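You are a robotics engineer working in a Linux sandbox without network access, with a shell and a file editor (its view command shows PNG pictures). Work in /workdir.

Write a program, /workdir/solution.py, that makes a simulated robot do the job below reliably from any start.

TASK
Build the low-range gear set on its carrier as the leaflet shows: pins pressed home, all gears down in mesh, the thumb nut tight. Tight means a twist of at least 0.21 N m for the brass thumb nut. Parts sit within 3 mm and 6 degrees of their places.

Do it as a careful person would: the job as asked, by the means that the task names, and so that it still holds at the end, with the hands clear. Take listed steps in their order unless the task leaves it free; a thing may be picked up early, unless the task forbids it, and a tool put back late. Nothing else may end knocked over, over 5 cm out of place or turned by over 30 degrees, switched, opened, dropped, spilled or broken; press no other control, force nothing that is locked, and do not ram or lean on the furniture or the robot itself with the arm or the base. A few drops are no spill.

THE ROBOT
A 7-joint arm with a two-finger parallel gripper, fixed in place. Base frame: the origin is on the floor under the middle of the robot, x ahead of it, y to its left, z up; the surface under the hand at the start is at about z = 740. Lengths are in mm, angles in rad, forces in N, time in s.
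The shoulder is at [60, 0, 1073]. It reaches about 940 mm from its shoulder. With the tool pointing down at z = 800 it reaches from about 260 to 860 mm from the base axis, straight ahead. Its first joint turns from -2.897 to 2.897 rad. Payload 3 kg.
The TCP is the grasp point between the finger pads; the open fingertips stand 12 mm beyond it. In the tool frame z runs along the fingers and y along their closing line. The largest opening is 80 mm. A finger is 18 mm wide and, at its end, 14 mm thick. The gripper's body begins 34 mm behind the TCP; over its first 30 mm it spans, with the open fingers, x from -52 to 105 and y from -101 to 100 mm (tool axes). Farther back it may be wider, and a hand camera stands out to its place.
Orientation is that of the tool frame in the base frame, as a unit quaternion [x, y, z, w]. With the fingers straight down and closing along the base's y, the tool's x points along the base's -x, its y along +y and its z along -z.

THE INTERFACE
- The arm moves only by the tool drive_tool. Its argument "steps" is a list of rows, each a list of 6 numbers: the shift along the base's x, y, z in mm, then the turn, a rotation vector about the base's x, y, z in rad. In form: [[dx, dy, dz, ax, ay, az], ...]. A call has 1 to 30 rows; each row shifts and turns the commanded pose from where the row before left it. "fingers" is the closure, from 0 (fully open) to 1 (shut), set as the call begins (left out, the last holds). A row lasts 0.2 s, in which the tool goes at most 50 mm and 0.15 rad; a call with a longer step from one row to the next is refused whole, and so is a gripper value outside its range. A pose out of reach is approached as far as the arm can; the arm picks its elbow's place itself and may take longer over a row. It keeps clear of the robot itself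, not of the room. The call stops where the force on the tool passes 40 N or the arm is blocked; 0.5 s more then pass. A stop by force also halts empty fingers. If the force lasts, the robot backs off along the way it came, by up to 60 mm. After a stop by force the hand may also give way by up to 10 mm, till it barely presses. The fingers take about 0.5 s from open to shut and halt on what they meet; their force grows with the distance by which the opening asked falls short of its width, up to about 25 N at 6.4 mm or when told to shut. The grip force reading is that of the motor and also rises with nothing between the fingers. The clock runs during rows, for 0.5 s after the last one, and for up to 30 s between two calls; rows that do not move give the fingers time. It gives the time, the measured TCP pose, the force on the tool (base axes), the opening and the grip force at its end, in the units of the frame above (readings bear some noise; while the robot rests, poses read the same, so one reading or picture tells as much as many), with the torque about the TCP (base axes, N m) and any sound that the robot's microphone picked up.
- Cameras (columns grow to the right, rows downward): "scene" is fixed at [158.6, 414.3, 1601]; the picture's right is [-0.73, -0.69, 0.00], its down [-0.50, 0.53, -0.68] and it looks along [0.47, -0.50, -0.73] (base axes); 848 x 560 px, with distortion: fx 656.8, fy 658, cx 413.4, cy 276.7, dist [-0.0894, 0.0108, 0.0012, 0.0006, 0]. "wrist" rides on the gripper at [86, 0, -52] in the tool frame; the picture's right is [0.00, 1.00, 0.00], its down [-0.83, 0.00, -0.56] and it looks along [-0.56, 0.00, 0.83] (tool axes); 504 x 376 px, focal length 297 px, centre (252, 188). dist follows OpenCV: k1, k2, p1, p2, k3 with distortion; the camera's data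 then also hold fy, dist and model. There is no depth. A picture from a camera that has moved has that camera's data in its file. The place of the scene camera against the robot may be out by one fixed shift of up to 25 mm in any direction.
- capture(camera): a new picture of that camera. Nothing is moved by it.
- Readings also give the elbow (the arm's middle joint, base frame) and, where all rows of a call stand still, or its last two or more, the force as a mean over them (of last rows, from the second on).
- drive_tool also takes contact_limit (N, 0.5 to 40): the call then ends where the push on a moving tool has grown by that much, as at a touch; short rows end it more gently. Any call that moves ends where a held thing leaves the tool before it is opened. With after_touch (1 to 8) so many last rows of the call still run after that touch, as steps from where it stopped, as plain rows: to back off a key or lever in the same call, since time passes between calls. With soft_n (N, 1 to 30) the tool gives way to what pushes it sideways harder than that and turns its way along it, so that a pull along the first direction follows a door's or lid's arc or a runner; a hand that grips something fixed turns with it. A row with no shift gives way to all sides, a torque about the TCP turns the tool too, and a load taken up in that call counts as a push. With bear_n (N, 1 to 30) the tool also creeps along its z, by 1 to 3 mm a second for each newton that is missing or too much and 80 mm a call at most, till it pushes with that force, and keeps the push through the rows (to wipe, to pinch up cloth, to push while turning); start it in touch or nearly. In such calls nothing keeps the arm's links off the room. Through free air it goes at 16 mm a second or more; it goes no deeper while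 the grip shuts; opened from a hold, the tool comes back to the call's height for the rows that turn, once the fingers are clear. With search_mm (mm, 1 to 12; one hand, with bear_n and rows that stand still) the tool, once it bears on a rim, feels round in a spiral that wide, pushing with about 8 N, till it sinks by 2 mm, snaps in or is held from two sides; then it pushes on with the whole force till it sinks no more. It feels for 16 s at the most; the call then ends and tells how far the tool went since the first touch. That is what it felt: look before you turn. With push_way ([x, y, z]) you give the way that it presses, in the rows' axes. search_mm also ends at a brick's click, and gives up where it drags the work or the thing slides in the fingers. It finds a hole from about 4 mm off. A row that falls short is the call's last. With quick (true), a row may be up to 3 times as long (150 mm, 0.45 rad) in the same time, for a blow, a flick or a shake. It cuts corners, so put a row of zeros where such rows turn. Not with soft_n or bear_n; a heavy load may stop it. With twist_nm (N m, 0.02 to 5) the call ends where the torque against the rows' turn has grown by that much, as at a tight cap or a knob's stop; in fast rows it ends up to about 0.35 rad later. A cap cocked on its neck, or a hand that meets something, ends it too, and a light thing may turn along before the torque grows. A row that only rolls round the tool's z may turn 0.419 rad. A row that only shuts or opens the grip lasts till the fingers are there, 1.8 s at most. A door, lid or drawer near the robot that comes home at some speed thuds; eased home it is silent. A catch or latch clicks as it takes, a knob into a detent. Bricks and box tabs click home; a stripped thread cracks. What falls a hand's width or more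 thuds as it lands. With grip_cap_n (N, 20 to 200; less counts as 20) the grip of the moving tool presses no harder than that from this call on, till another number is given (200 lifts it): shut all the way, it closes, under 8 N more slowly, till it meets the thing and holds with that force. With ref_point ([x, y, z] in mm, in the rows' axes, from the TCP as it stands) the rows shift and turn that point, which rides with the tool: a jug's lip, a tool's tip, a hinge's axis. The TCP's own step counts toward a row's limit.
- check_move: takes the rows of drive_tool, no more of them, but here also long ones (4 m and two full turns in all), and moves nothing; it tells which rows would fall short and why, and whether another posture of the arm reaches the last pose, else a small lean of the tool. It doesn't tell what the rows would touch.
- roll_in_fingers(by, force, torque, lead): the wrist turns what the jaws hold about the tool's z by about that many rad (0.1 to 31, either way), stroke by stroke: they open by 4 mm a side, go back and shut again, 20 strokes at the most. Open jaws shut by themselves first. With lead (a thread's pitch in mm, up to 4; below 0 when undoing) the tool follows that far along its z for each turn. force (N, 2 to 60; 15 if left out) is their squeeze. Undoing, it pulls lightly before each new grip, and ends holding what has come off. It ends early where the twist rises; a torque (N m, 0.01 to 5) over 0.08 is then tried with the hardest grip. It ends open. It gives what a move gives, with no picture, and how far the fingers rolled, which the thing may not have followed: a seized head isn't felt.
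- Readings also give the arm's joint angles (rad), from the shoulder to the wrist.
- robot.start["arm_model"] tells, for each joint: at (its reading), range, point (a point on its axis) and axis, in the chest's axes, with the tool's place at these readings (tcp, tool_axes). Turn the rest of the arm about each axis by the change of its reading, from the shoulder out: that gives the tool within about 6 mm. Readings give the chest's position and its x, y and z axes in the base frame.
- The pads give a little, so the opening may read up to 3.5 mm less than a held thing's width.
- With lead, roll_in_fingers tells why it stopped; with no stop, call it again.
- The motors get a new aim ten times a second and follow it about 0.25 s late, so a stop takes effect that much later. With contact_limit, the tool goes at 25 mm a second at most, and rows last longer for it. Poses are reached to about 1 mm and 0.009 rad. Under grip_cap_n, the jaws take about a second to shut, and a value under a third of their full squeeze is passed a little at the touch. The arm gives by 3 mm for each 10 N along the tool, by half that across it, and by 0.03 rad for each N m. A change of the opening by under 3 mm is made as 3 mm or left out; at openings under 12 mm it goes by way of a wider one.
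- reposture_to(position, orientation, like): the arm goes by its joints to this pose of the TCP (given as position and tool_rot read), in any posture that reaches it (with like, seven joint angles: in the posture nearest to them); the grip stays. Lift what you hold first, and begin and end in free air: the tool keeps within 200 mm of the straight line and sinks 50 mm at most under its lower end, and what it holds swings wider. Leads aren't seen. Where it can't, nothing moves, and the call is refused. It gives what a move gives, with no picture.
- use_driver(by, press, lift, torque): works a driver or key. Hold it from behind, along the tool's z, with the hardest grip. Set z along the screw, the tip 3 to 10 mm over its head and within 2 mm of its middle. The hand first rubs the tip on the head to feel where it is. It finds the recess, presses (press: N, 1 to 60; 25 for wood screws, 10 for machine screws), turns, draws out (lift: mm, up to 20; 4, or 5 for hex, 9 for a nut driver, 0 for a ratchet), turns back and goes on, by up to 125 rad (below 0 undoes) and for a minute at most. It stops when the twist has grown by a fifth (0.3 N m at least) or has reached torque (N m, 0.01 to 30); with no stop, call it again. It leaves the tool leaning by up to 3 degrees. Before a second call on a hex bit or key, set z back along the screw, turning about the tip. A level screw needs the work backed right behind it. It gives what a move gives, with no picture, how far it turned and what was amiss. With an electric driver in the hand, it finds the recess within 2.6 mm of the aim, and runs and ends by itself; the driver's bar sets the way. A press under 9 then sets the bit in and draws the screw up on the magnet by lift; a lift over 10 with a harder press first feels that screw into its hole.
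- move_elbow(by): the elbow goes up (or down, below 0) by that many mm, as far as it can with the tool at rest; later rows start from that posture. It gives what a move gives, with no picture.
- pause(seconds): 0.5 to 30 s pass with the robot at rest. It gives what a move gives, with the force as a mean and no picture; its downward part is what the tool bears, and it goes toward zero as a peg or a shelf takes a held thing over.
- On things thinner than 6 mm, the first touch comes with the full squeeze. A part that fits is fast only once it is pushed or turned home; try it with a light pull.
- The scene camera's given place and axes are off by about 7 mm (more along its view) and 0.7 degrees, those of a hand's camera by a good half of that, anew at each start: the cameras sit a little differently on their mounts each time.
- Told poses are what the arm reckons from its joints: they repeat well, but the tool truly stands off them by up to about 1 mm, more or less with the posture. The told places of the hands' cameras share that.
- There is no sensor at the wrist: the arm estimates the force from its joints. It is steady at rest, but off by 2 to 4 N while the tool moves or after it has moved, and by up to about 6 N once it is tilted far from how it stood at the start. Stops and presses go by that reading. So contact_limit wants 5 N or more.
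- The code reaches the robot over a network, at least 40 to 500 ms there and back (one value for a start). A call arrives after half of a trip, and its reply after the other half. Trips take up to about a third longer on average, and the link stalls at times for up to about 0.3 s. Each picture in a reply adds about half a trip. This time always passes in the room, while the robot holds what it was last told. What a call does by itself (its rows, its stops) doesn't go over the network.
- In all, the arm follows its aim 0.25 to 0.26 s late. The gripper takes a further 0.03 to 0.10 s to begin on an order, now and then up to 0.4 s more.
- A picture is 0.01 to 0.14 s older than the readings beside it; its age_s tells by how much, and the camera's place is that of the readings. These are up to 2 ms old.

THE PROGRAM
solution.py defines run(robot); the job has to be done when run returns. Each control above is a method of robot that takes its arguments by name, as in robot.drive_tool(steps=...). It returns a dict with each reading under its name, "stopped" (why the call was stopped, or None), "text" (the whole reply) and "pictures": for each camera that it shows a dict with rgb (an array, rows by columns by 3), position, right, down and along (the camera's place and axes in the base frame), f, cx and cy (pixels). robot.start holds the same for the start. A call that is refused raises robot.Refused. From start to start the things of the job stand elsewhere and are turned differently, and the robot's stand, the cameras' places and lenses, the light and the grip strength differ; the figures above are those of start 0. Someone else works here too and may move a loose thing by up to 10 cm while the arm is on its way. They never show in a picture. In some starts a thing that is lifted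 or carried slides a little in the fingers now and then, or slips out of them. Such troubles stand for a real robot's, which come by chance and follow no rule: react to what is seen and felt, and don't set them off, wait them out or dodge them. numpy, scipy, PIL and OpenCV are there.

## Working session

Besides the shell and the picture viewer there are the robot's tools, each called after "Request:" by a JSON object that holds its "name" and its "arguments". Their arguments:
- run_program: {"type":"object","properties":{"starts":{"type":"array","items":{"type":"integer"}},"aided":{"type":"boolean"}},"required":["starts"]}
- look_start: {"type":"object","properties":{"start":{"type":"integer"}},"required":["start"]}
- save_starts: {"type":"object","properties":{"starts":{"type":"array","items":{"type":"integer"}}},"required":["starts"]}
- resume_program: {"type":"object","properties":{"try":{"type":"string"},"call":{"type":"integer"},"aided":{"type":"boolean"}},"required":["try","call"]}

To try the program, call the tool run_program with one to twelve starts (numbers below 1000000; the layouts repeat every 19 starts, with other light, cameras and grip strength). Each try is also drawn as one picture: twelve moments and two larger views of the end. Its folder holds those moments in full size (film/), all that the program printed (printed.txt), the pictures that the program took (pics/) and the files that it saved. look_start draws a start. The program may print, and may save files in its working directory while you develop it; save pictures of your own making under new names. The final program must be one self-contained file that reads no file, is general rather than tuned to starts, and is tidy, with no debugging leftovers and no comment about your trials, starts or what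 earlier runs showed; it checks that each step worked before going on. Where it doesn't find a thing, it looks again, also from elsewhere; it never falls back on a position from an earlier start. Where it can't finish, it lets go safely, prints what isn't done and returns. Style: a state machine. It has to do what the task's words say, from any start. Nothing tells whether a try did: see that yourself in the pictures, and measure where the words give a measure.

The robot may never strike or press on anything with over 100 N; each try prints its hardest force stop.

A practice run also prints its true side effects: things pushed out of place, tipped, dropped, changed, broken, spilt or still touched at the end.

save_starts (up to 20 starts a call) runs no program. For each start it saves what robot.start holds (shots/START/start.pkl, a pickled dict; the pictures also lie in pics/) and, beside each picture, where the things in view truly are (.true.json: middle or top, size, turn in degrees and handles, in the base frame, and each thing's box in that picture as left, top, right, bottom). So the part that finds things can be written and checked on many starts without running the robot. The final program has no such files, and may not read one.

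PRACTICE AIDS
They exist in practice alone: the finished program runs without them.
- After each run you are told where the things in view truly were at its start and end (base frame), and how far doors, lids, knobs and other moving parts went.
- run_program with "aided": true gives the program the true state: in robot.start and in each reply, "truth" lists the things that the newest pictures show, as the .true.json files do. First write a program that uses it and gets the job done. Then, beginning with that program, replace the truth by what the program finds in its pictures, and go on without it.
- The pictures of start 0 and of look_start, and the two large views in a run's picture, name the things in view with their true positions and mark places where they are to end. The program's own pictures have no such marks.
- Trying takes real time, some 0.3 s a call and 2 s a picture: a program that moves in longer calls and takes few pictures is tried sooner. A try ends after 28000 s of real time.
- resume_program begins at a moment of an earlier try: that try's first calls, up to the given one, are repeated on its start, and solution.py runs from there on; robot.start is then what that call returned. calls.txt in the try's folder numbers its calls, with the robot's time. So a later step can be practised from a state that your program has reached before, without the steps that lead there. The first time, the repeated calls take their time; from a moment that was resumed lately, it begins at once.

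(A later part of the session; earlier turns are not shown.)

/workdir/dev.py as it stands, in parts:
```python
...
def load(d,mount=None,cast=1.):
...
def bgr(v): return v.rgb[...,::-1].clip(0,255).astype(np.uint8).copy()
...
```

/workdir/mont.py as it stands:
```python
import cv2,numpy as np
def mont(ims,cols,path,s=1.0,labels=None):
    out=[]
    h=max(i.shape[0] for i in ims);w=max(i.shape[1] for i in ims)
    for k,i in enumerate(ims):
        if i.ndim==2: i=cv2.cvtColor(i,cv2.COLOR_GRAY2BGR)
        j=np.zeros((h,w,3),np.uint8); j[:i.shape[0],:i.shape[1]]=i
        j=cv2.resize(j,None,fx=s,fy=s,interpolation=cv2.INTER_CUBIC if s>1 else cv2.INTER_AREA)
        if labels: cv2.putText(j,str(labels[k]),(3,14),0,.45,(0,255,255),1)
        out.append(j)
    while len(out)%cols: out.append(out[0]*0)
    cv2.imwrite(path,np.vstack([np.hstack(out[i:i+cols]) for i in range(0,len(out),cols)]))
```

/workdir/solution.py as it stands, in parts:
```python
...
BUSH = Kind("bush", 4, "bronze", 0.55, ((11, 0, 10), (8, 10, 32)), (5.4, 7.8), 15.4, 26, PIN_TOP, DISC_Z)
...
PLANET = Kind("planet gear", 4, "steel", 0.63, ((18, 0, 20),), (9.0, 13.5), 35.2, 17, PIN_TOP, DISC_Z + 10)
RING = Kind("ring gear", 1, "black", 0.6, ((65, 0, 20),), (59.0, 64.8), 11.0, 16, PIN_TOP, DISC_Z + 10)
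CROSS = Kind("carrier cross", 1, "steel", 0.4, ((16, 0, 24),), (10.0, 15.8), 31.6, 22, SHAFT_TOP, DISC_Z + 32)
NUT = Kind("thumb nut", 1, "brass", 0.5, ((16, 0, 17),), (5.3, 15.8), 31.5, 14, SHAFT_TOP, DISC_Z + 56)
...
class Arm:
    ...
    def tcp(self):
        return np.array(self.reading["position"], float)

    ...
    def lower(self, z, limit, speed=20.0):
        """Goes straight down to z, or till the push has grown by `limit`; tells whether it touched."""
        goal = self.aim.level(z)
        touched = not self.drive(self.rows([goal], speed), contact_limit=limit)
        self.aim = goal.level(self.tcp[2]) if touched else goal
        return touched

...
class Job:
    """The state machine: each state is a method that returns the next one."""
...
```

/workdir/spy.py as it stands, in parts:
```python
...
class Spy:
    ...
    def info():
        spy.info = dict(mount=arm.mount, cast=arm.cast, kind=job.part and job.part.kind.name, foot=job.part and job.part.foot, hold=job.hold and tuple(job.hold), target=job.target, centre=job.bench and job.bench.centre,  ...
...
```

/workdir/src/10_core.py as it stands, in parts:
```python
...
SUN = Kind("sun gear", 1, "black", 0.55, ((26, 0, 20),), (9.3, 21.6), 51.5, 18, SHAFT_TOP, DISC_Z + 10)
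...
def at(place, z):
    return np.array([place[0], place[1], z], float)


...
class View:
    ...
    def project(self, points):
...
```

View /workdir/v/a.png

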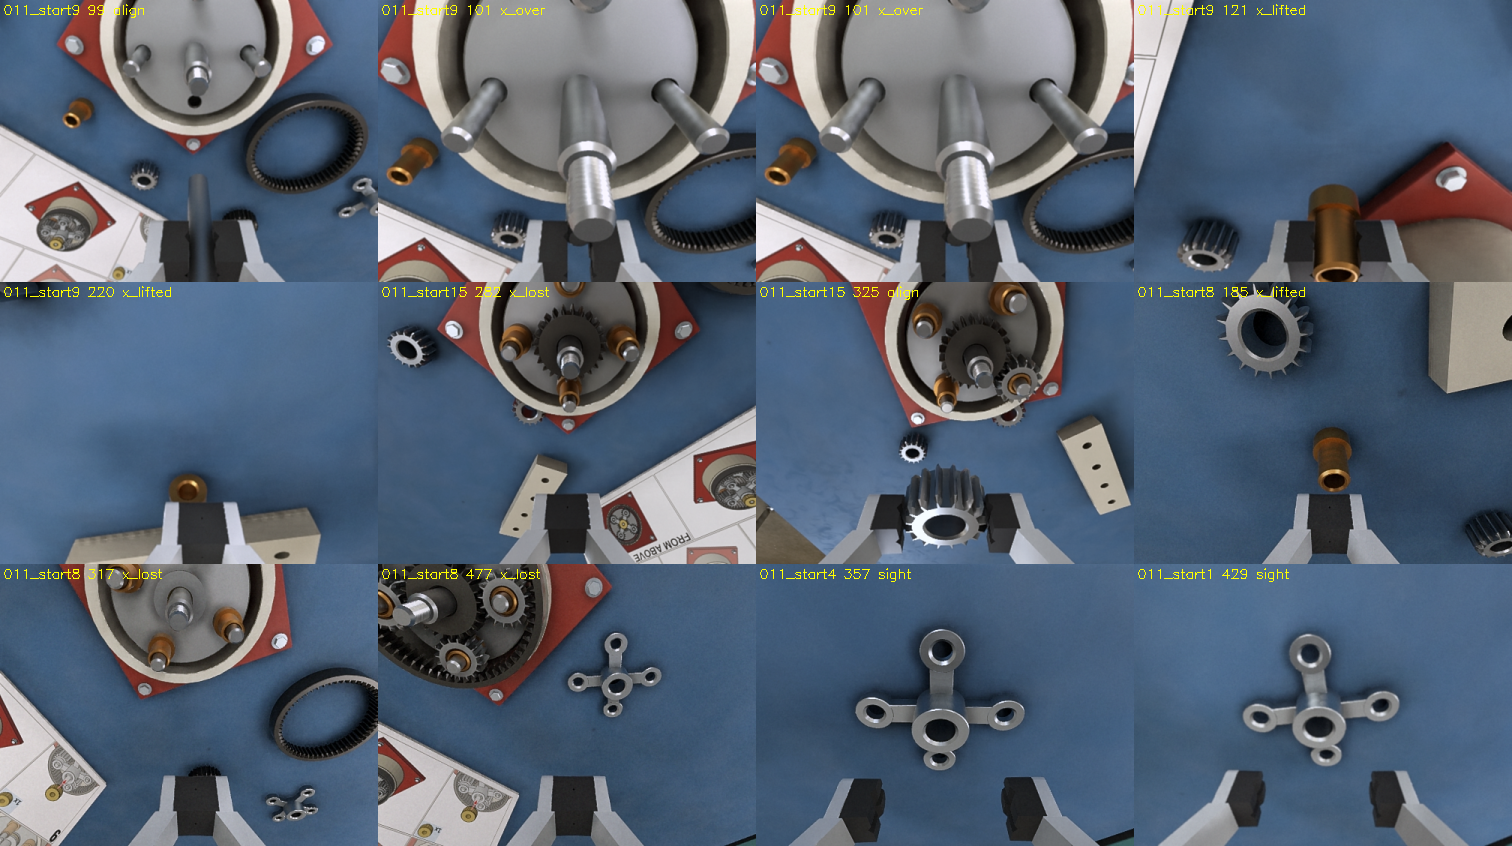

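```bash
cd /workdir && cat > exp.py <<'EOF'

EXTRA=False
_fit=Job.fit
def fit(self):
    arm,kind=self.arm,self.part.kind
    if kind is NUT: return None
    if kind in (BUSH,PLANET,CROSS,RING):
        g=self.hold.offset[2]; p0=arm.aim.p.copy(); out=[]
        zs={BUSH:[824,822,821,820,819,817,814,810,805,800,790,782],PLANET:[814,811,810,809,808,806,803,800,796,792],CROSS:[835,831,828,824,822,821,820,819,817,814],RING:[814,812,810,809,808,807,806,805,804,803]}[kind]
        for z in zs:
            if kind is RING and z+g<819: break
            t=arm.lower(z+g,10,12)
            r=arm.reading; out.append('%.1f(%.0f,%.0f%s)%s%s'%(arm.tcp[2]-g,np.hypot(*r['contact_force'][:2]),r['contact_force'][2],',%.2f'%(r['ft_torque']@arm.axes)[0] if kind is RING else '','T'*t,r.get('heard') or ''))
        print('STEP',kind.name,' '.join(out),arm.tcp[:2]-p0[:2])
    return _fit(self)
Job.fit=fit
EOF
cat src/*.py spy.py exp.py > solution.py
```

```text
(no output)
```

Request:
{"name": "run_program", "arguments": {"starts": [14,4], "aided": true}}

```text
start 14: the program ran to its end; ended at 810 s after 499 calls; force stops 1, the hardest at 40 N; side effects: gs nut is still touched; picture: runs/012_start14/film.png
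truly, at the start (base frame, mm): bronze bush middle [741.0, 155.0, 756.0], turned 160.0 degrees; planet gear middle [451.0, -20.0, 750.0], turned 178.0 degrees; bronze bush middle [463.0, -83.0, 756.0], turned 44.0 degrees; planet gear middle [491.0, -283.0, 750.0], turned -134.0 degrees; bronze bush middle [447.0, 36.0, 756.0], turned -27.0 degrees; planet gear middle [634.0, -24.0, 750.0], turned -51.0 degrees; bronze bush middle [593.0, -276.0, 756.0], turned 1.0 degrees; planet gear middle [642.0, -345.0, 750.0], turned 77.0 degrees; thrust bearing middle [702.0, 250.0, 745.0], turned 178.0 degrees; sun gear middle [469.0, 114.0, 750.0], turned 144.0 degrees; ring gear middle [529.0, 360.0, 750.0], turned -59.0 degrees; carrier cross middle [572.0, 553.0, 752.0], turned -121.0 degrees; planet pin middle [702.0, -23.0, 770.0], turned -91.0 degrees; planet pin middle [701.0, -67.0, 770.0], turned -91.0 degrees; planet pin middle [701.0, -111.0, 770.0], turned -91.0 degrees; planet pin middle [700.0, -155.0, 770.0], turned -91.0 degrees
truly, at the end (base frame, mm): bronze bush middle [582.0, 149.0, 796.0], turned -93.0 degrees; planet gear middle [638.0, 148.0, 800.0], turned -141.0 degrees; planet gear middle [582.0, 92.0, 800.0], turned 103.0 degrees; bronze bush middle [638.0, 92.0, 796.0], turned -124.0 degrees; planet gear middle [582.0, 148.0, 800.0], turned -51.0 degrees; planet gear middle [638.0, 92.0, 800.0], turned 56.0 degrees; thrust bearing middle [610.0, 120.0, 785.0], turned 69.0 degrees; sun gear middle [610.0, 120.0, 800.0], turned -122.0 degrees; ring gear middle [609.0, 120.0, 800.0], turned -6.0 degrees; carrier cross middle [610.0, 120.0, 824.0], turned -90.0 degrees; planet pin middle [582.0, 148.0, 796.0], turned 55.0 degrees; planet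 pin middle [582.0, 92.0, 796.0], turned 147.0 degrees; planet pin middle [638.0, 92.0, 796.0], turned -92.0 degrees; planet pin middle [638.0, 148.0, 796.0], turned -9.0 degrees; brass thumb nut middle [609.0, 120.0, 869.0], turned -88.0 degrees; pin holder middle [701.0, -89.0, 750.0], turned -91.0 degrees

start 4: the program ran to its end; ended at 708 s after 452 calls; force stops 1, the hardest at 40 N; side effects: gs nut is still touched; picture: runs/012_start4/film.png
truly, at the start (base frame, mm): bronze bush middle [478.0, -356.0, 756.0], turned -87.0 degrees; planet gear middle [504.0, -440.0, 750.0], turned -157.0 degrees; bronze bush middle [699.0, 9.0, 756.0], turned 126.0 degrees; planet gear middle [698.0, -66.0, 750.0], turned 111.0 degrees; bronze bush middle [392.0, -192.0, 756.0], turned -77.0 degrees; planet gear middle [637.0, -442.0, 750.0], turned -108.0 degrees; bronze bush middle [679.0, -283.0, 756.0], turned -30.0 degrees; planet gear middle [403.0, -328.0, 750.0], turned 81.0 degrees; thrust bearing middle [646.0, 222.0, 745.0], turned 8.0 degrees; sun gear middle [707.0, 143.0, 750.0], turned 35.0 degrees; ring gear middle [351.0, 232.0, 750.0], turned -12.0 degrees; carrier cross middle [406.0, 369.0, 752.0], turned 0.0 degrees; planet pin middle [561.0, -222.0, 770.0], turned -89.0 degrees; planet pin middle [562.0, -266.0, 770.0], turned -89.0 degrees; planet pin middle [563.0, -310.0, 770.0], turned -89.0 degrees; planet pin middle [564.0, -354.0, 770.0], turned -89.0 degrees
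truly, at the end (base frame, mm): bronze bush middle [588.0, -59.0, 796.0], turned -93.0 degrees; planet gear middle [588.0, -59.0, 800.0], turned -162.0 degrees; planet gear middle [588.0, -1.0, 800.0], turned 27.0 degrees; planet gear middle [531.0, -2.0, 800.0], turned 72.0 degrees; bronze bush middle [531.0, -2.0, 796.0], turned 131.0 degrees; planet gear middle [531.0, -58.0, 800.0], turned 16.0 degrees; sun gear middle [560.0, -30.0, 800.0], turned 23.0 degrees; ring gear middle [561.0, -30.0, 800.0], turned -51.0 degrees; carrier cross middle [560.0, -29.0, 824.0], turned 0.0 degrees; planet pin middle [532.0, -2.0, 796.0], turned 79.0 degrees; planet pin middle [532.0, -58.0, 796.0], turned -159.0 degrees; planet pin middle [588.0, -58.0, 796.0], turned -99.0 degrees; brass thumb nut middle [558.0, -29.0, 869.0], turned 47.0 degrees; pin holder middle [563.0, -288.0, 750.0], turned -89.0 degrees; leaflet middle [870.0, -34.0, 873.0], turned -92.0 degrees
```

```bash
cd /workdir && grep -h -E "STEP|x_seated" runs/012*/printed.txt; grep -h -A8 "fit ring" runs/011_start[14]/printed.txt | cut -c1-150 | grep -E "^ +#|truth"; cat > t12.py <<'EOF'
from dev import *
ims=[]
for d in('011_start1','011_start4'):
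    V=load('runs/'+d)
    for tag in('align','x_seated'):
        v=[v for v in V if v.tag==tag and v.kind is RING][0]; u=v.project(at(v.info['centre'],810))
        ims.append(cv2.resize(cv2.getRectSubPix(bgr(v),(300,260),(float(u[0]),float(u[1])-10)),None,fx=1.7,fy=1.7,interpolation=cv2.INTER_CUBIC))
    v=[v for v in V if v.tag=='sight' and v.kind is SUN][0]; ims.append(cv2.resize((bgr(v)[276:376,100:220]*2.2).clip(0,255).astype(np.uint8),None,fx=4.2,fy=4.2,interpolation=cv2.INTER_CUBIC))
mont(ims,3,'v/a.png')
EOF
python3 t12.py
```

```text
STEP bush 823.6(1,-0) 821.5(1,0) 820.6(1,1) 819.4(2,0) 818.2(1,0) 817.1(1,0) 813.8(2,1) 809.9(1,0) 805.1(1,0) 799.3(1,1) 789.5(1,1) 781.7(3,0) [ 0.3 -0.7]
STEP bush 823.7(2,1) 821.4(2,1) 820.7(2,2) 819.2(2,1) 818.2(2,1) 817.1(2,1) 813.9(2,-0) 810.0(2,0) 804.9(2,-0) 799.8(2,-0) 789.3(0,1) 781.7(1,-0) [0.3 0.4]
STEP bush 824.2(1,1) 822.3(3,1) 821.1(1,-0)pop 819.8(1,-0) 818.6(1,0) 816.9(2,0) 814.2(1,-1) 810.1(1,-0) 806.0(3,1) 801.7(3,2) 790.6(4,1) 782.6(5,1) [0.2 0.4]
STEP bush 823.3(2,-0) 821.6(2,1) 821.2(3,2) 819.8(2,-0)pop 818.2(1,-0) 816.7(2,-0) 813.9(2,-0) 809.7(1,-1) 805.3(1,-0) 800.4(3,1) 789.7(2,-1) 781.5(2,-0) [ 0.7 -0.3]
STEP planet gear 813.6(1,-0) 810.9(1,-0) 809.4(1,-0) 808.3(2,0) 808.1(2,0) 805.4(1,-0) 802.6(2,-0) 799.4(1,-1) 795.4(2,-0) 791.0(2,0) [-0.1 -0.3]
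STEP planet gear 813.1(1,1) 810.2(2,0) 809.2(1,-0) 809.2(1,-0) 808.0(3,0) 805.6(1,-1) 803.5(2,0) 799.8(2,1) 796.3(4,0) 791.9(4,0) [-0.   0.1]
STEP planet gear 813.4(3,0) 812.3(1,3) 812.3(1,6) 812.3(3,8) 807.9(2,-1)pop 805.1(2,-0) 802.6(3,-1) 799.5(2,-1) 795.5(1,-0) 791.9(2,0) [ 0.3 -0.4]
STEP planet gear 813.2(3,-0) 811.1(3,0) 809.4(3,2) 808.7(2,0) 808.0(2,0)pop 805.8(2,1) 802.8(1,1) 799.7(2,0) 796.1(2,1) 791.7(1,-0) [-0.1 -0.2]
STEP ring gear 813.3(1,-4,-0.29) 811.7(1,-4,-0.16) 809.7(1,-2,-0.15) 808.8(1,-3,-0.11) 807.4(1,-4,-0.24) 807.2(1,-3,-0.25) 806.0(2,-3,-0.15) 804.4(3,-3,-0.40) 803.9(3,-3,-0.33) [ 0.2 -0.1]
STEP carrier cross 834.1(1,0) 832.2(3,4) 828.2(4,0) 823.4(5,0) 822.0(5,1) 820.7(5,1) 820.1(5,2) 819.4(5,2) 819.1(4,6) 814.6(6,2)pop, pop, pop [ 0.6 -1. ]
STEP bush 823.8(1,-0) 821.4(1,0) 820.4(1,1) 819.3(2,1) 819.2(2,1) 816.5(0,-0) 813.6(1,-0) 809.5(2,1) 804.5(1,1) 799.6(0,0) 789.8(1,0) 781.1(1,-1) [ 0.4 -0.4]
STEP bush 823.9(1,1) 821.7(0,-0) 820.7(1,-0) 819.4(1,-1) 818.3(1,0)pop 816.4(1,-0) 813.8(1,1) 809.5(0,0) 804.7(1,0) 799.7(1,0) 789.3(1,-0) 782.0(1,0) [0.9 0. ]
STEP bush 824.5(2,0) 822.6(2,0) 821.5(1,1) 821.0(2,2) 820.9(3,3) 817.7(1,-1)pop 813.9(2,-0) 810.8(1,-0) 805.6(0,0) 801.0(3,1) 789.8(2,-1) 783.3(5,0) [ 0.7 -0.5]
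STEP bush 824.3(1,1) 822.3(1,0) 821.2(1,1) 820.7(2,1) 819.8(2,0) 817.7(1,-0) 814.7(2,0)pop 810.6(2,1) 805.5(2,2) 801.3(1,0) 790.6(0,1) 782.7(1,1) [-0.1 -1.1]
STEP planet gear 813.3(1,-0) 810.4(2,0) 809.1(1,0) 808.9(1,0) 807.9(1,-0) 805.3(1,-1) 802.8(1,0) 799.3(2,0) 795.4(1,-0) 791.6(2,0) [0.7 0.1]
STEP planet gear 813.8(1,0) 810.4(3,0) 809.0(1,0) 809.0(1,-0) 807.8(1,-1) 805.7(2,1) 802.8(2,0) 799.9(2,-0) 795.1(1,1) 791.2(3,-2) [0.7 0.1]
STEP planet gear 815.1(2,1) 811.9(1,-2) 810.6(1,0) 810.1(2,2) 808.5(3,-1) 806.5(3,0) 804.1(2,1) 801.1(4,-1) 796.5(1,-1) 793.2(2,0) [ 0.7 -0.3]
STEP planet gear 815.0(2,0) 811.5(1,0) 810.6(2,0) 809.9(3,2) 809.6(2,3) 807.6(3,2) 804.5(3,2) 800.5(3,0)pop 796.1(2,0) 793.0(1,-1) [ 0.4 -0. ]
STEP ring gear 813.3(0,-2,-0.20) 811.7(1,-3,-0.24) 809.9(1,-2,-0.15) 809.4(1,-1,-0.14) 807.5(2,-3,-0.13) 806.7(1,-3,-0.03) 806.5(2,-3,-0.09) 805.9(3,-2,-0.11) 804.1(2,-2,0.03) [ 1.1 -0.4]
STEP carrier cross 836.2(0,0) 831.6(2,-0) 828.0(1,0) 824.8(1,2) 822.5(1,1) 821.3(1,0) 820.2(0,0) 820.3(0,0) 817.6(3,0) 814.5(2,0) [ 0.4 -0.1]
      #411 {'contact_limit': 10} [410.5, 437.2, 823.4] [-0.4, -0.9, -1.6] 10.8 changed by as much as was aske 
      truth x_seated [-1.2  0.1 16. ] tilt 1
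      truth x_lifted [0.7 0.4 0.4] tilt 0
      #351 {'contact_limit': 10} [559.7, 30.5, 823.8] [0.9, 0.1, -0.4] 11.0 changed by as much as was aske 
      truth x_seated [-2.1  2.8 10. ] tilt 9
      truth x_lifted [-1.2 -0.4  0.5] tilt 0
```

View /workdir/v/a.png

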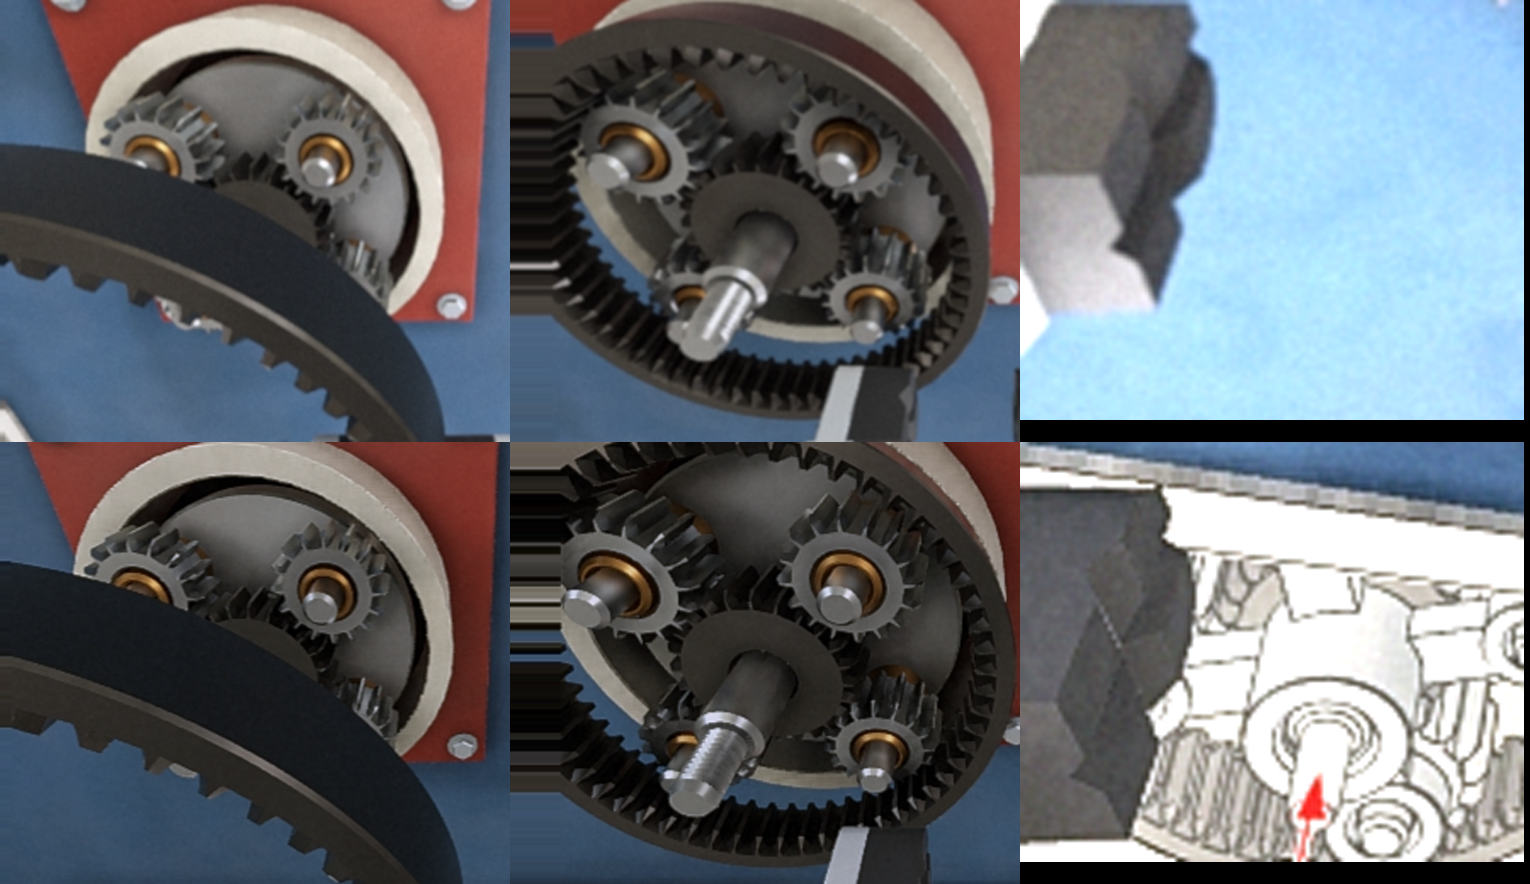

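```bash
cd /workdir && ls && cat mk.sh && wc -l src/*.py && cat src/10_core.py
```

```text
base.py
cal.pkl
d0.npy
dev.py
exp.py
geo.py
last.sh
m1.py
m2.py
m3.py
mk.sh
mont.py
pics
rep.py
runs
shots
solution.py
spy.py
src
start0
t1.py
t10.py
t11.py
t12.py
t2.py
t3.py
t4.py
t5.py
t6.py
t7.py
t8.py
t9.py
v
cd /workdir; cat src/*.py spy.py > solution.py; python3 -c "import solution"
  332 src/10_core.py
  212 src/20_see.py
  149 src/25_bench.py
   90 src/30_arm.py
  214 src/40_job.py
  997 total
"""Builds the low-range planetary gear set on its carrier, in the leaflet's order.

Lengths are in mm, angles in rad, forces in N; places are in the robot's base frame.
"""
import re
from collections import Counter, namedtuple
from dataclasses import dataclass
from functools import cached_property

import cv2
import numpy as np
from scipy.ndimage import gaussian_filter1d, map_coordinates
from scipy.optimize import least_squares
from scipy.spatial.transform import Rotation

PI = np.pi
UP = np.array([0.0, 0.0, 1.0])

# The robot.
SHOULDER = np.array([60.0, 0.0, 1073.0])
MAX_OPENING = 80.0
FINGERTIP, PALM = 12.0, 34.0        # beyond and behind the TCP
YAW_RANGE = (-1.8, 3.4)             # of the tool, from the direction in which the arm points
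EASY_STRETCH, FULL_STRETCH = 700.0, 718.0   # from the shoulder to the wrist

# The carrier on its base plate.
TABLE_Z = 740.0
PLATE_Z, PLATE_HALF, BOLT_CIRCLE = TABLE_Z + 9.0, 86.0, 102.0
DISC_Z, DISC_R = TABLE_Z + 40.0, 52.1
RIM_Z, RIM_INNER, RIM_OUTER = TABLE_Z + 49.5, 58.8, 68.0
PIN_CIRCLE, HOLE_R = 40.0, 6.0
PIN_TOP, SHAFT_TOP = DISC_Z + 43.0, DISC_Z + 72.0

# The pin rack and the leaflet on its stand (half depth and half width).
RACK_Z, RACK_HALF = TABLE_Z + 20.0, (90.0, 22.0)
RACK_FLOOR, RACK_SLOTS = TABLE_Z + 4.0, (-66.0, -22.0, 22.0, 66.0)
LEAFLET_Z, LEAFLET_HALF = TABLE_Z + 268.0, (95.0, 213.0)

# Heights of the TCP.
SURVEY_Z = TABLE_Z + 290.0
CARRY_Z = SHAFT_TOP + 65.0

# Where the hand stops to look the table over: distance from the shoulder, and angle from the carrier.
SURVEY_STOPS = ((330, -0.75), (330, 0.0), (330, 0.75), (580, 0.66), (580, 0.22), (580, -0.22), (580, -0.66))


@dataclass(frozen=True)
class Kind:
    name: str
    count: int
    finish: str     # its colour class in pictures
    likeness: float  # the least score at which a picture is taken to show it
    body: tuple     # stacked cylinders, as (radius, from, to) over its foot
    face: tuple     # inner and outer radius of its top face
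    width: float    # the jaws' opening on it
    grip: float     # height of the TCP over its foot
    entry: float    # height of its foot where it first meets the carrier
    seat: float     # height of its foot when home

    @property
    def radius(self):
        return self.body[0][0]

    @property
    def bore(self):
        return 8.1 if self.face[0] > 8 else 5.2

    @property
    def height(self):
        return self.body[-1][2]


PIN = Kind("pin", 4, "steel", 0.45, ((5, 0, 53),), (0, 4), 9.3, 42, DISC_Z, DISC_Z - 10)
BUSH = Kind("bush", 4, "bronze", 0.55, ((11, 0, 10), (8, 10, 32)), (5.4, 7.8), 15.4, 26, PIN_TOP, DISC_Z)
BEARING = Kind("thrust bearing", 1, "steel", 0.78, ((19, 0, 10),), (9.2, 19.1), 37.3, 13.5, SHAFT_TOP, DISC_Z)
SUN = Kind("sun gear", 1, "black", 0.55, ((26, 0, 20),), (9.3, 21.6), 51.5, 18, SHAFT_TOP, DISC_Z + 10)
PLANET = Kind("planet gear", 4, "steel", 0.63, ((18, 0, 20),), (9.0, 13.5), 35.2, 17, PIN_TOP, DISC_Z + 10)
RING = Kind("ring gear", 1, "black", 0.6, ((65, 0, 20),), (59.0, 64.8), 11.0, 16, PIN_TOP, DISC_Z + 10)
CROSS = Kind("carrier cross", 1, "steel", 0.4, ((16, 0, 24),), (10.0, 15.8), 31.6, 22, SHAFT_TOP, DISC_Z + 32)
NUT = Kind("thumb nut", 1, "brass", 0.5, ((16, 0, 17),), (5.3, 15.8), 31.5, 14, SHAFT_TOP, DISC_Z + 56)
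BUILD_ORDER = (PIN, BUSH, BEARING, SUN, PLANET, RING, CROSS, NUT)

RING_WALL = 59.5                    # radius at which the jaws pinch the ring
NUT_PITCH, NUT_TORQUE = 1.5, 0.35   # mm a turn, N m
EYE_HEIGHT, EYE_FACE = 8.0, (6.8, 11.5)   # the cross's four eyes


# ---------------------------------------------------------------- geometry

def heading(angle):
    """Level unit vector(s) at the given angle(s) from the base's x."""
    angle = np.asarray(angle, float)
    return np.stack([np.cos(angle), np.sin(angle), np.zeros_like(angle)], -1)


def at(place, z):
    return np.array([place[0], place[1], z], float)


def wrap(angle, period=2 * PI):
    return (angle + period / 2) % period - period / 2


def azimuth(place):
    return float(np.arctan2(place[1] - SHOULDER[1], place[0] - SHOULDER[0]))


def apart(a, b):
    """Level distance between two places."""
    return float(np.hypot(a[0] - b[0], a[1] - b[1]))


def ramp(value, zero, one):
    return np.clip((value - zero) / (one - zero), 0, 1)


def spokes(count):
    return heading(np.arange(count) * 2 * PI / count)


class Pose(namedtuple("Pose", "p yaw lean", defaults=(0.0,))):
    """Tool pose: the camera looks towards `yaw`, and `lean` swings the fingertips that way."""

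    @property
    def axes(self):
        return Rotation.from_euler("yz", [PI - self.lean, self.yaw]).as_matrix()

    def raised(self, by):
        return self._replace(p=self.p + by * UP)

    def level(self, z):
        return self._replace(p=at(self.p, z))


def between(start, end, shift, turn):
    """Poses from after `start` to `end`, at most `shift` and `turn` from one to the next."""
    count = int(np.ceil(max(np.linalg.norm(end.p - start.p) / shift,
                            np.hypot(end.yaw - start.yaw, end.lean - start.lean) / turn, 1)))
    return [Pose(*(a + (b - a) * k / count for a, b in zip(start, end))) for k in range(1, count + 1)]


def finger_corners(opening, side):
    """Corners of one finger in the tool frame."""
    return np.array([[x, side * (opening / 2 + y), z] for x in (-10, 10)
                     for y, z in ((0, FINGERTIP), (14, FINGERTIP), (0, -36), (28, -36))])


# ---------------------------------------------------------------- pictures

BRIGHT = np.array([1, 1, 1]) / 3
BLUE = np.array([-1.0, 0.0, 1.0])

# Points on an edge, its direction there, its outward side, and the colour that grows outward.
Edge = namedtuple("Edge", "points along outward colour")


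def circle(centre, radius, colour, count=60):
    out = spokes(count)
    return Edge(centre + radius * out, np.cross(UP, out), out, colour)


class View:
    """One picture with its camera; `mount` corrects the told place and axes, `cast` the colours."""

    def __init__(self, picture, mount=None, cast=1.0):
        self.rgb = (np.asarray(picture["rgb"]) / cast).astype(np.float32)
        self.told_place = np.array(picture["position"], float)
        self.told_axes = np.stack([picture[k] for k in ("right", "down", "along")], 1)
        self.focal = np.array([picture["f"], picture.get("fy", picture["f"])])
        self.middle = np.array([picture["cx"], picture["cy"]]) - 0.5
        self.dist = np.array(picture.get("dist", np.zeros(5)), float)
        self.free = np.ones(self.rgb.shape[:2], np.float32)
        self.remount(np.zeros(6) if mount is None else mount)

    def remount(self, mount):
        self.place = self.told_place + self.told_axes @ mount[:3]
        self.axes = self.told_axes @ Rotation.from_rotvec(mount[3:] / 1000).as_matrix()

    def hide_fingers(self, tcp, axes, opening):
        for side in (-1, 1):
            corners = self.project(tcp + finger_corners(opening, side) @ axes.T)
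            cv2.fillConvexPoly(self.free, cv2.convexHull(corners.round().astype(np.int32)), 0)

    def project(self, points):
        local = (points - self.place) @ self.axes
        flat = np.clip(local[..., :2] / np.maximum(local[..., 2:], 1.0), -1.3, 1.3)
        if self.dist.any():
            k1, k2, p1, p2, k3 = self.dist
            x, y = flat[..., 0], flat[..., 1]
            r2 = x * x + y * y
            gain = 1 + r2 * (k1 + r2 * (k2 + r2 * k3))
            flat = np.stack([x * gain + 2 * p1 * x * y + p2 * (r2 + 2 * x * x),
                             y * gain + 2 * p2 * x * y + p1 * (r2 + 2 * y * y)], -1)
        return flat * self.focal + self.middle

    def lift(self, pixel, z):
        """The point at height z that is seen at a pixel."""
        ray = self.axes @ np.append((pixel - self.middle) / self.focal, 1.0)
        return self.place + ray * (z - self.place[2]) / ray[2]

    @cached_property
    def classes(self):
        """How much each pixel looks like the table mat and like each finish, from 0 to 1."""
        r, g, b = cv2.split(cv2.GaussianBlur(self.rgb, (0, 0), 0.6))
        total = r + g + b + 6
        blue, red = (b - r) / total, (r - g) / total
        light = total / np.median(total[blue > 0.12] if (blue > 0.12).any() else total)
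        grey = ramp(blue, 0.13, 0.06) * ramp(blue, -0.15, -0.09)
        warmth = red / np.maximum(-blue, 0.05)
        return {"mat": ramp(blue, 0.09, 0.14) * ramp((b - g) / total, 0.03, 0.06) * ramp(light, 0.25, 0.4),
                "steel": grey * ramp(light, 0.65, 0.95),
                "black": grey * ramp(light, 0.22, 0.38) * (1 - 0.6 * ramp(light, 0.9, 1.25)),
                "brass": ramp(blue, -0.04, -0.13) * ramp(warmth, 0.48, 0.34) * ramp(light, 0.45, 0.7),
                "bronze": ramp(red, 0.0, 0.07) * ramp(warmth, 0.25, 0.4) * ramp(warmth, 0.95, 0.8),
                "wood": ramp(blue, 0.05, -0.02) * ramp(blue, -0.13, -0.09) * ramp(light, 0.9, 1.25)}

    def sample(self, image, points):
        """Values of a picture-sized array at a 2-D array of points; 0 outside the picture."""
        return cv2.remap(image, self.project(points).astype(np.float32), None, cv2.INTER_LINEAR)

    def trace(self, edge, reach):
        """Seeks an edge within `reach` px of its place: pixels, normals and which were found."""
        pixels = self.project(edge.points)
        normals = (self.project(edge.points + 0.1 * edge.along) - pixels)[:, ::-1] * [1, -1]
        normals /= np.linalg.norm(normals, axis=1, keepdims=True) + 1e-9
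        outward = self.project(edge.points + 0.1 * edge.outward) - pixels
        normals *= np.sign((outward * normals).sum(1))[:, None]
        steps = np.arange(-reach - 2, reach + 2.01, 0.25)
        grid = (pixels[:, None] + steps[:, None] * normals[:, None]).transpose(2, 0, 1)[::-1]
        profile = map_coordinates(self.rgb @ edge.colour.astype(np.float32), grid, order=1, mode="nearest")
        slope = 4 * gaussian_filter1d(profile, 2.5, axis=1, order=1)[:, 8:-8]
        peak = slope.argmax(1)
        inner = np.clip(peak, 1, slope.shape[1] - 2)
        before, top, after = (slope[np.arange(len(peak)), inner + k] for k in (-1, 0, 1))
        found = (peak == inner) & (top > 4)
        shift = steps[inner + 8] + 0.125 * (before - after) / np.minimum(before - 2 * top + after, -1e-6)
        pixels = pixels + np.where(found, shift, 0)[:, None] * normals
        return pixels, normals, found & (map_coordinates(self.free, pixels.T[::-1], order=0) > 0)


def fit_edges(model, start, reaches, spread=None):
    """Fits the parameters of `model`, which yields (view, edge) pairs, to the pictures.

    Returns them with the share of the edges' points that lie on an edge in the pictures.
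    """
    start = values = np.array(start, float)
    spread = np.full(len(start), 30.0) if spread is None else np.array(spread, float)
    for reach in reaches:
        traces = [view.trace(edge, reach) for view, edge in model(values)]

        def misses(trial):
            gaps = [((view.project(edge.points) - pixels) * normals).sum(1)[found]
                    for (view, edge), (pixels, normals, found) in zip(model(trial), traces)]
            return np.concatenate(gaps + [0.3 * (trial - start) / spread])

        result = least_squares(misses, values, loss="cauchy", f_scale=0.2 * reach, x_scale=spread, max_nfev=15)
        values = result.x
    hits = np.count_nonzero(np.abs(result.fun[:-len(start)]) < 0.8)
    return values, hits / sum(len(found) for _, _, found in traces)


def level_grid(centre, half, step):
    """A square of level points about a centre; x runs down its rows, y along its columns."""
    ticks = np.arange(-round(half / step), round(half / step) + 1) * step
    return centre + np.stack(np.broadcast_arrays(ticks[:, None], ticks[None], 0.0), -1)


# ---------------------------------------------------------------- finding the carrier

def find_plate(view):
    """Middle and turn of the red base plate, or None."""
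    r, g, b = cv2.split(cv2.GaussianBlur(view.rgb, (0, 0), 0.8))
    red = ((r > 1.6 * g + 5) & (r > 1.6 * b + 5) & (g < 1.6 * b + 5)) * view.free
    step = 2.0
    grid = level_grid(at(SHOULDER + [400, 0, 0], PLATE_Z), 900, step)
    mask = (view.sample(red.astype(np.float32), grid) > 0.5).astype(np.uint8)
    _, labels = cv2.connectedComponents(cv2.dilate(mask, np.ones((3, 3), np.uint8)))
    sizes = np.bincount(labels[mask > 0], minlength=1) * step ** 2
    for label in np.argsort(-sizes)[:6]:
        if sizes[label] < 4000:
            break
        points = grid[(labels == label) & (mask > 0)][:, :2].astype(np.float32)
        turns = np.arange(0, PI / 2, 0.01)
        spans = np.stack([points @ heading(turns + k * PI / 2)[:, :2].T for k in range(2)])
        low, high = spans.min(1), spans.max(1)
        on_border = ((spans < low[:, None] + 5) | (spans > high[:, None] - 5)).sum((0, 1))
        k = on_border.argmax()
        if np.abs(high[:, k] - low[:, k] - 2 * PLATE_HALF).max() < 22:
            middle = (high[:, k] + low[:, k]) / 2
            return at(middle @ heading([turns[k], turns[k] + PI / 2]), DISC_Z), turns[k]
    return None


def pin_places(centre, turn):
    return centre + PIN_CIRCLE * heading(turn + PI / 4 + np.arange(4) * PI / 2)


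def carrier_edges(view, centre, turn):
    yield circle(at(centre, RIM_Z), RIM_INNER, BRIGHT, 90)
    yield circle(at(centre, RIM_Z), RIM_OUTER, -BRIGHT, 90)
    yield circle(at(centre, DISC_Z), DISC_R, -BRIGHT, 90)
    for hole in pin_places(at(centre, DISC_Z), turn):
        yield circle(hole, HOLE_R, BRIGHT, 24)


def fit_carrier(views, centre):
    """Finds the bare carrier and the hand camera's mount together from views all round it."""
    turns = np.arange(0, PI / 2, 0.02)
    holes = np.array([pin_places(centre, turn) for turn in turns])
    shade = sum(view.sample(cv2.GaussianBlur(view.rgb, (0, 0), 4), holes).sum((1, 2)) for view in views)
    turn = turns[shade.argmin()]

    def model(values):
        for view in views:
            view.remount(values[3:])
            for edge in carrier_edges(view, values[:2], values[2]):
                yield view, edge

    values, share = fit_edges(model, np.r_[centre[:2], turn, np.zeros(6)], (14, 9, 5, 3, 2, 1.5),
                              spread=[20, 20, 0.2, 4, 4, 4, 7, 7, 7])
    return at(values, DISC_Z), values[2], values[3:], share



def refit_carrier(view, centre):
    """The carrier's middle as the arm reckons it in its present posture."""
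    def model(values):
        return [(view, circle(at(values, RIM_Z), RIM_INNER, BRIGHT, 90)),
                (view, circle(at(values, RIM_Z), RIM_OUTER, -BRIGHT, 90))]

    values, share = fit_edges(model, centre[:2], (4, 2.5, 1.5), spread=[1, 1])
    return at(values, DISC_Z) if share > 0.25 and apart(values, centre) < 2 else centre
```

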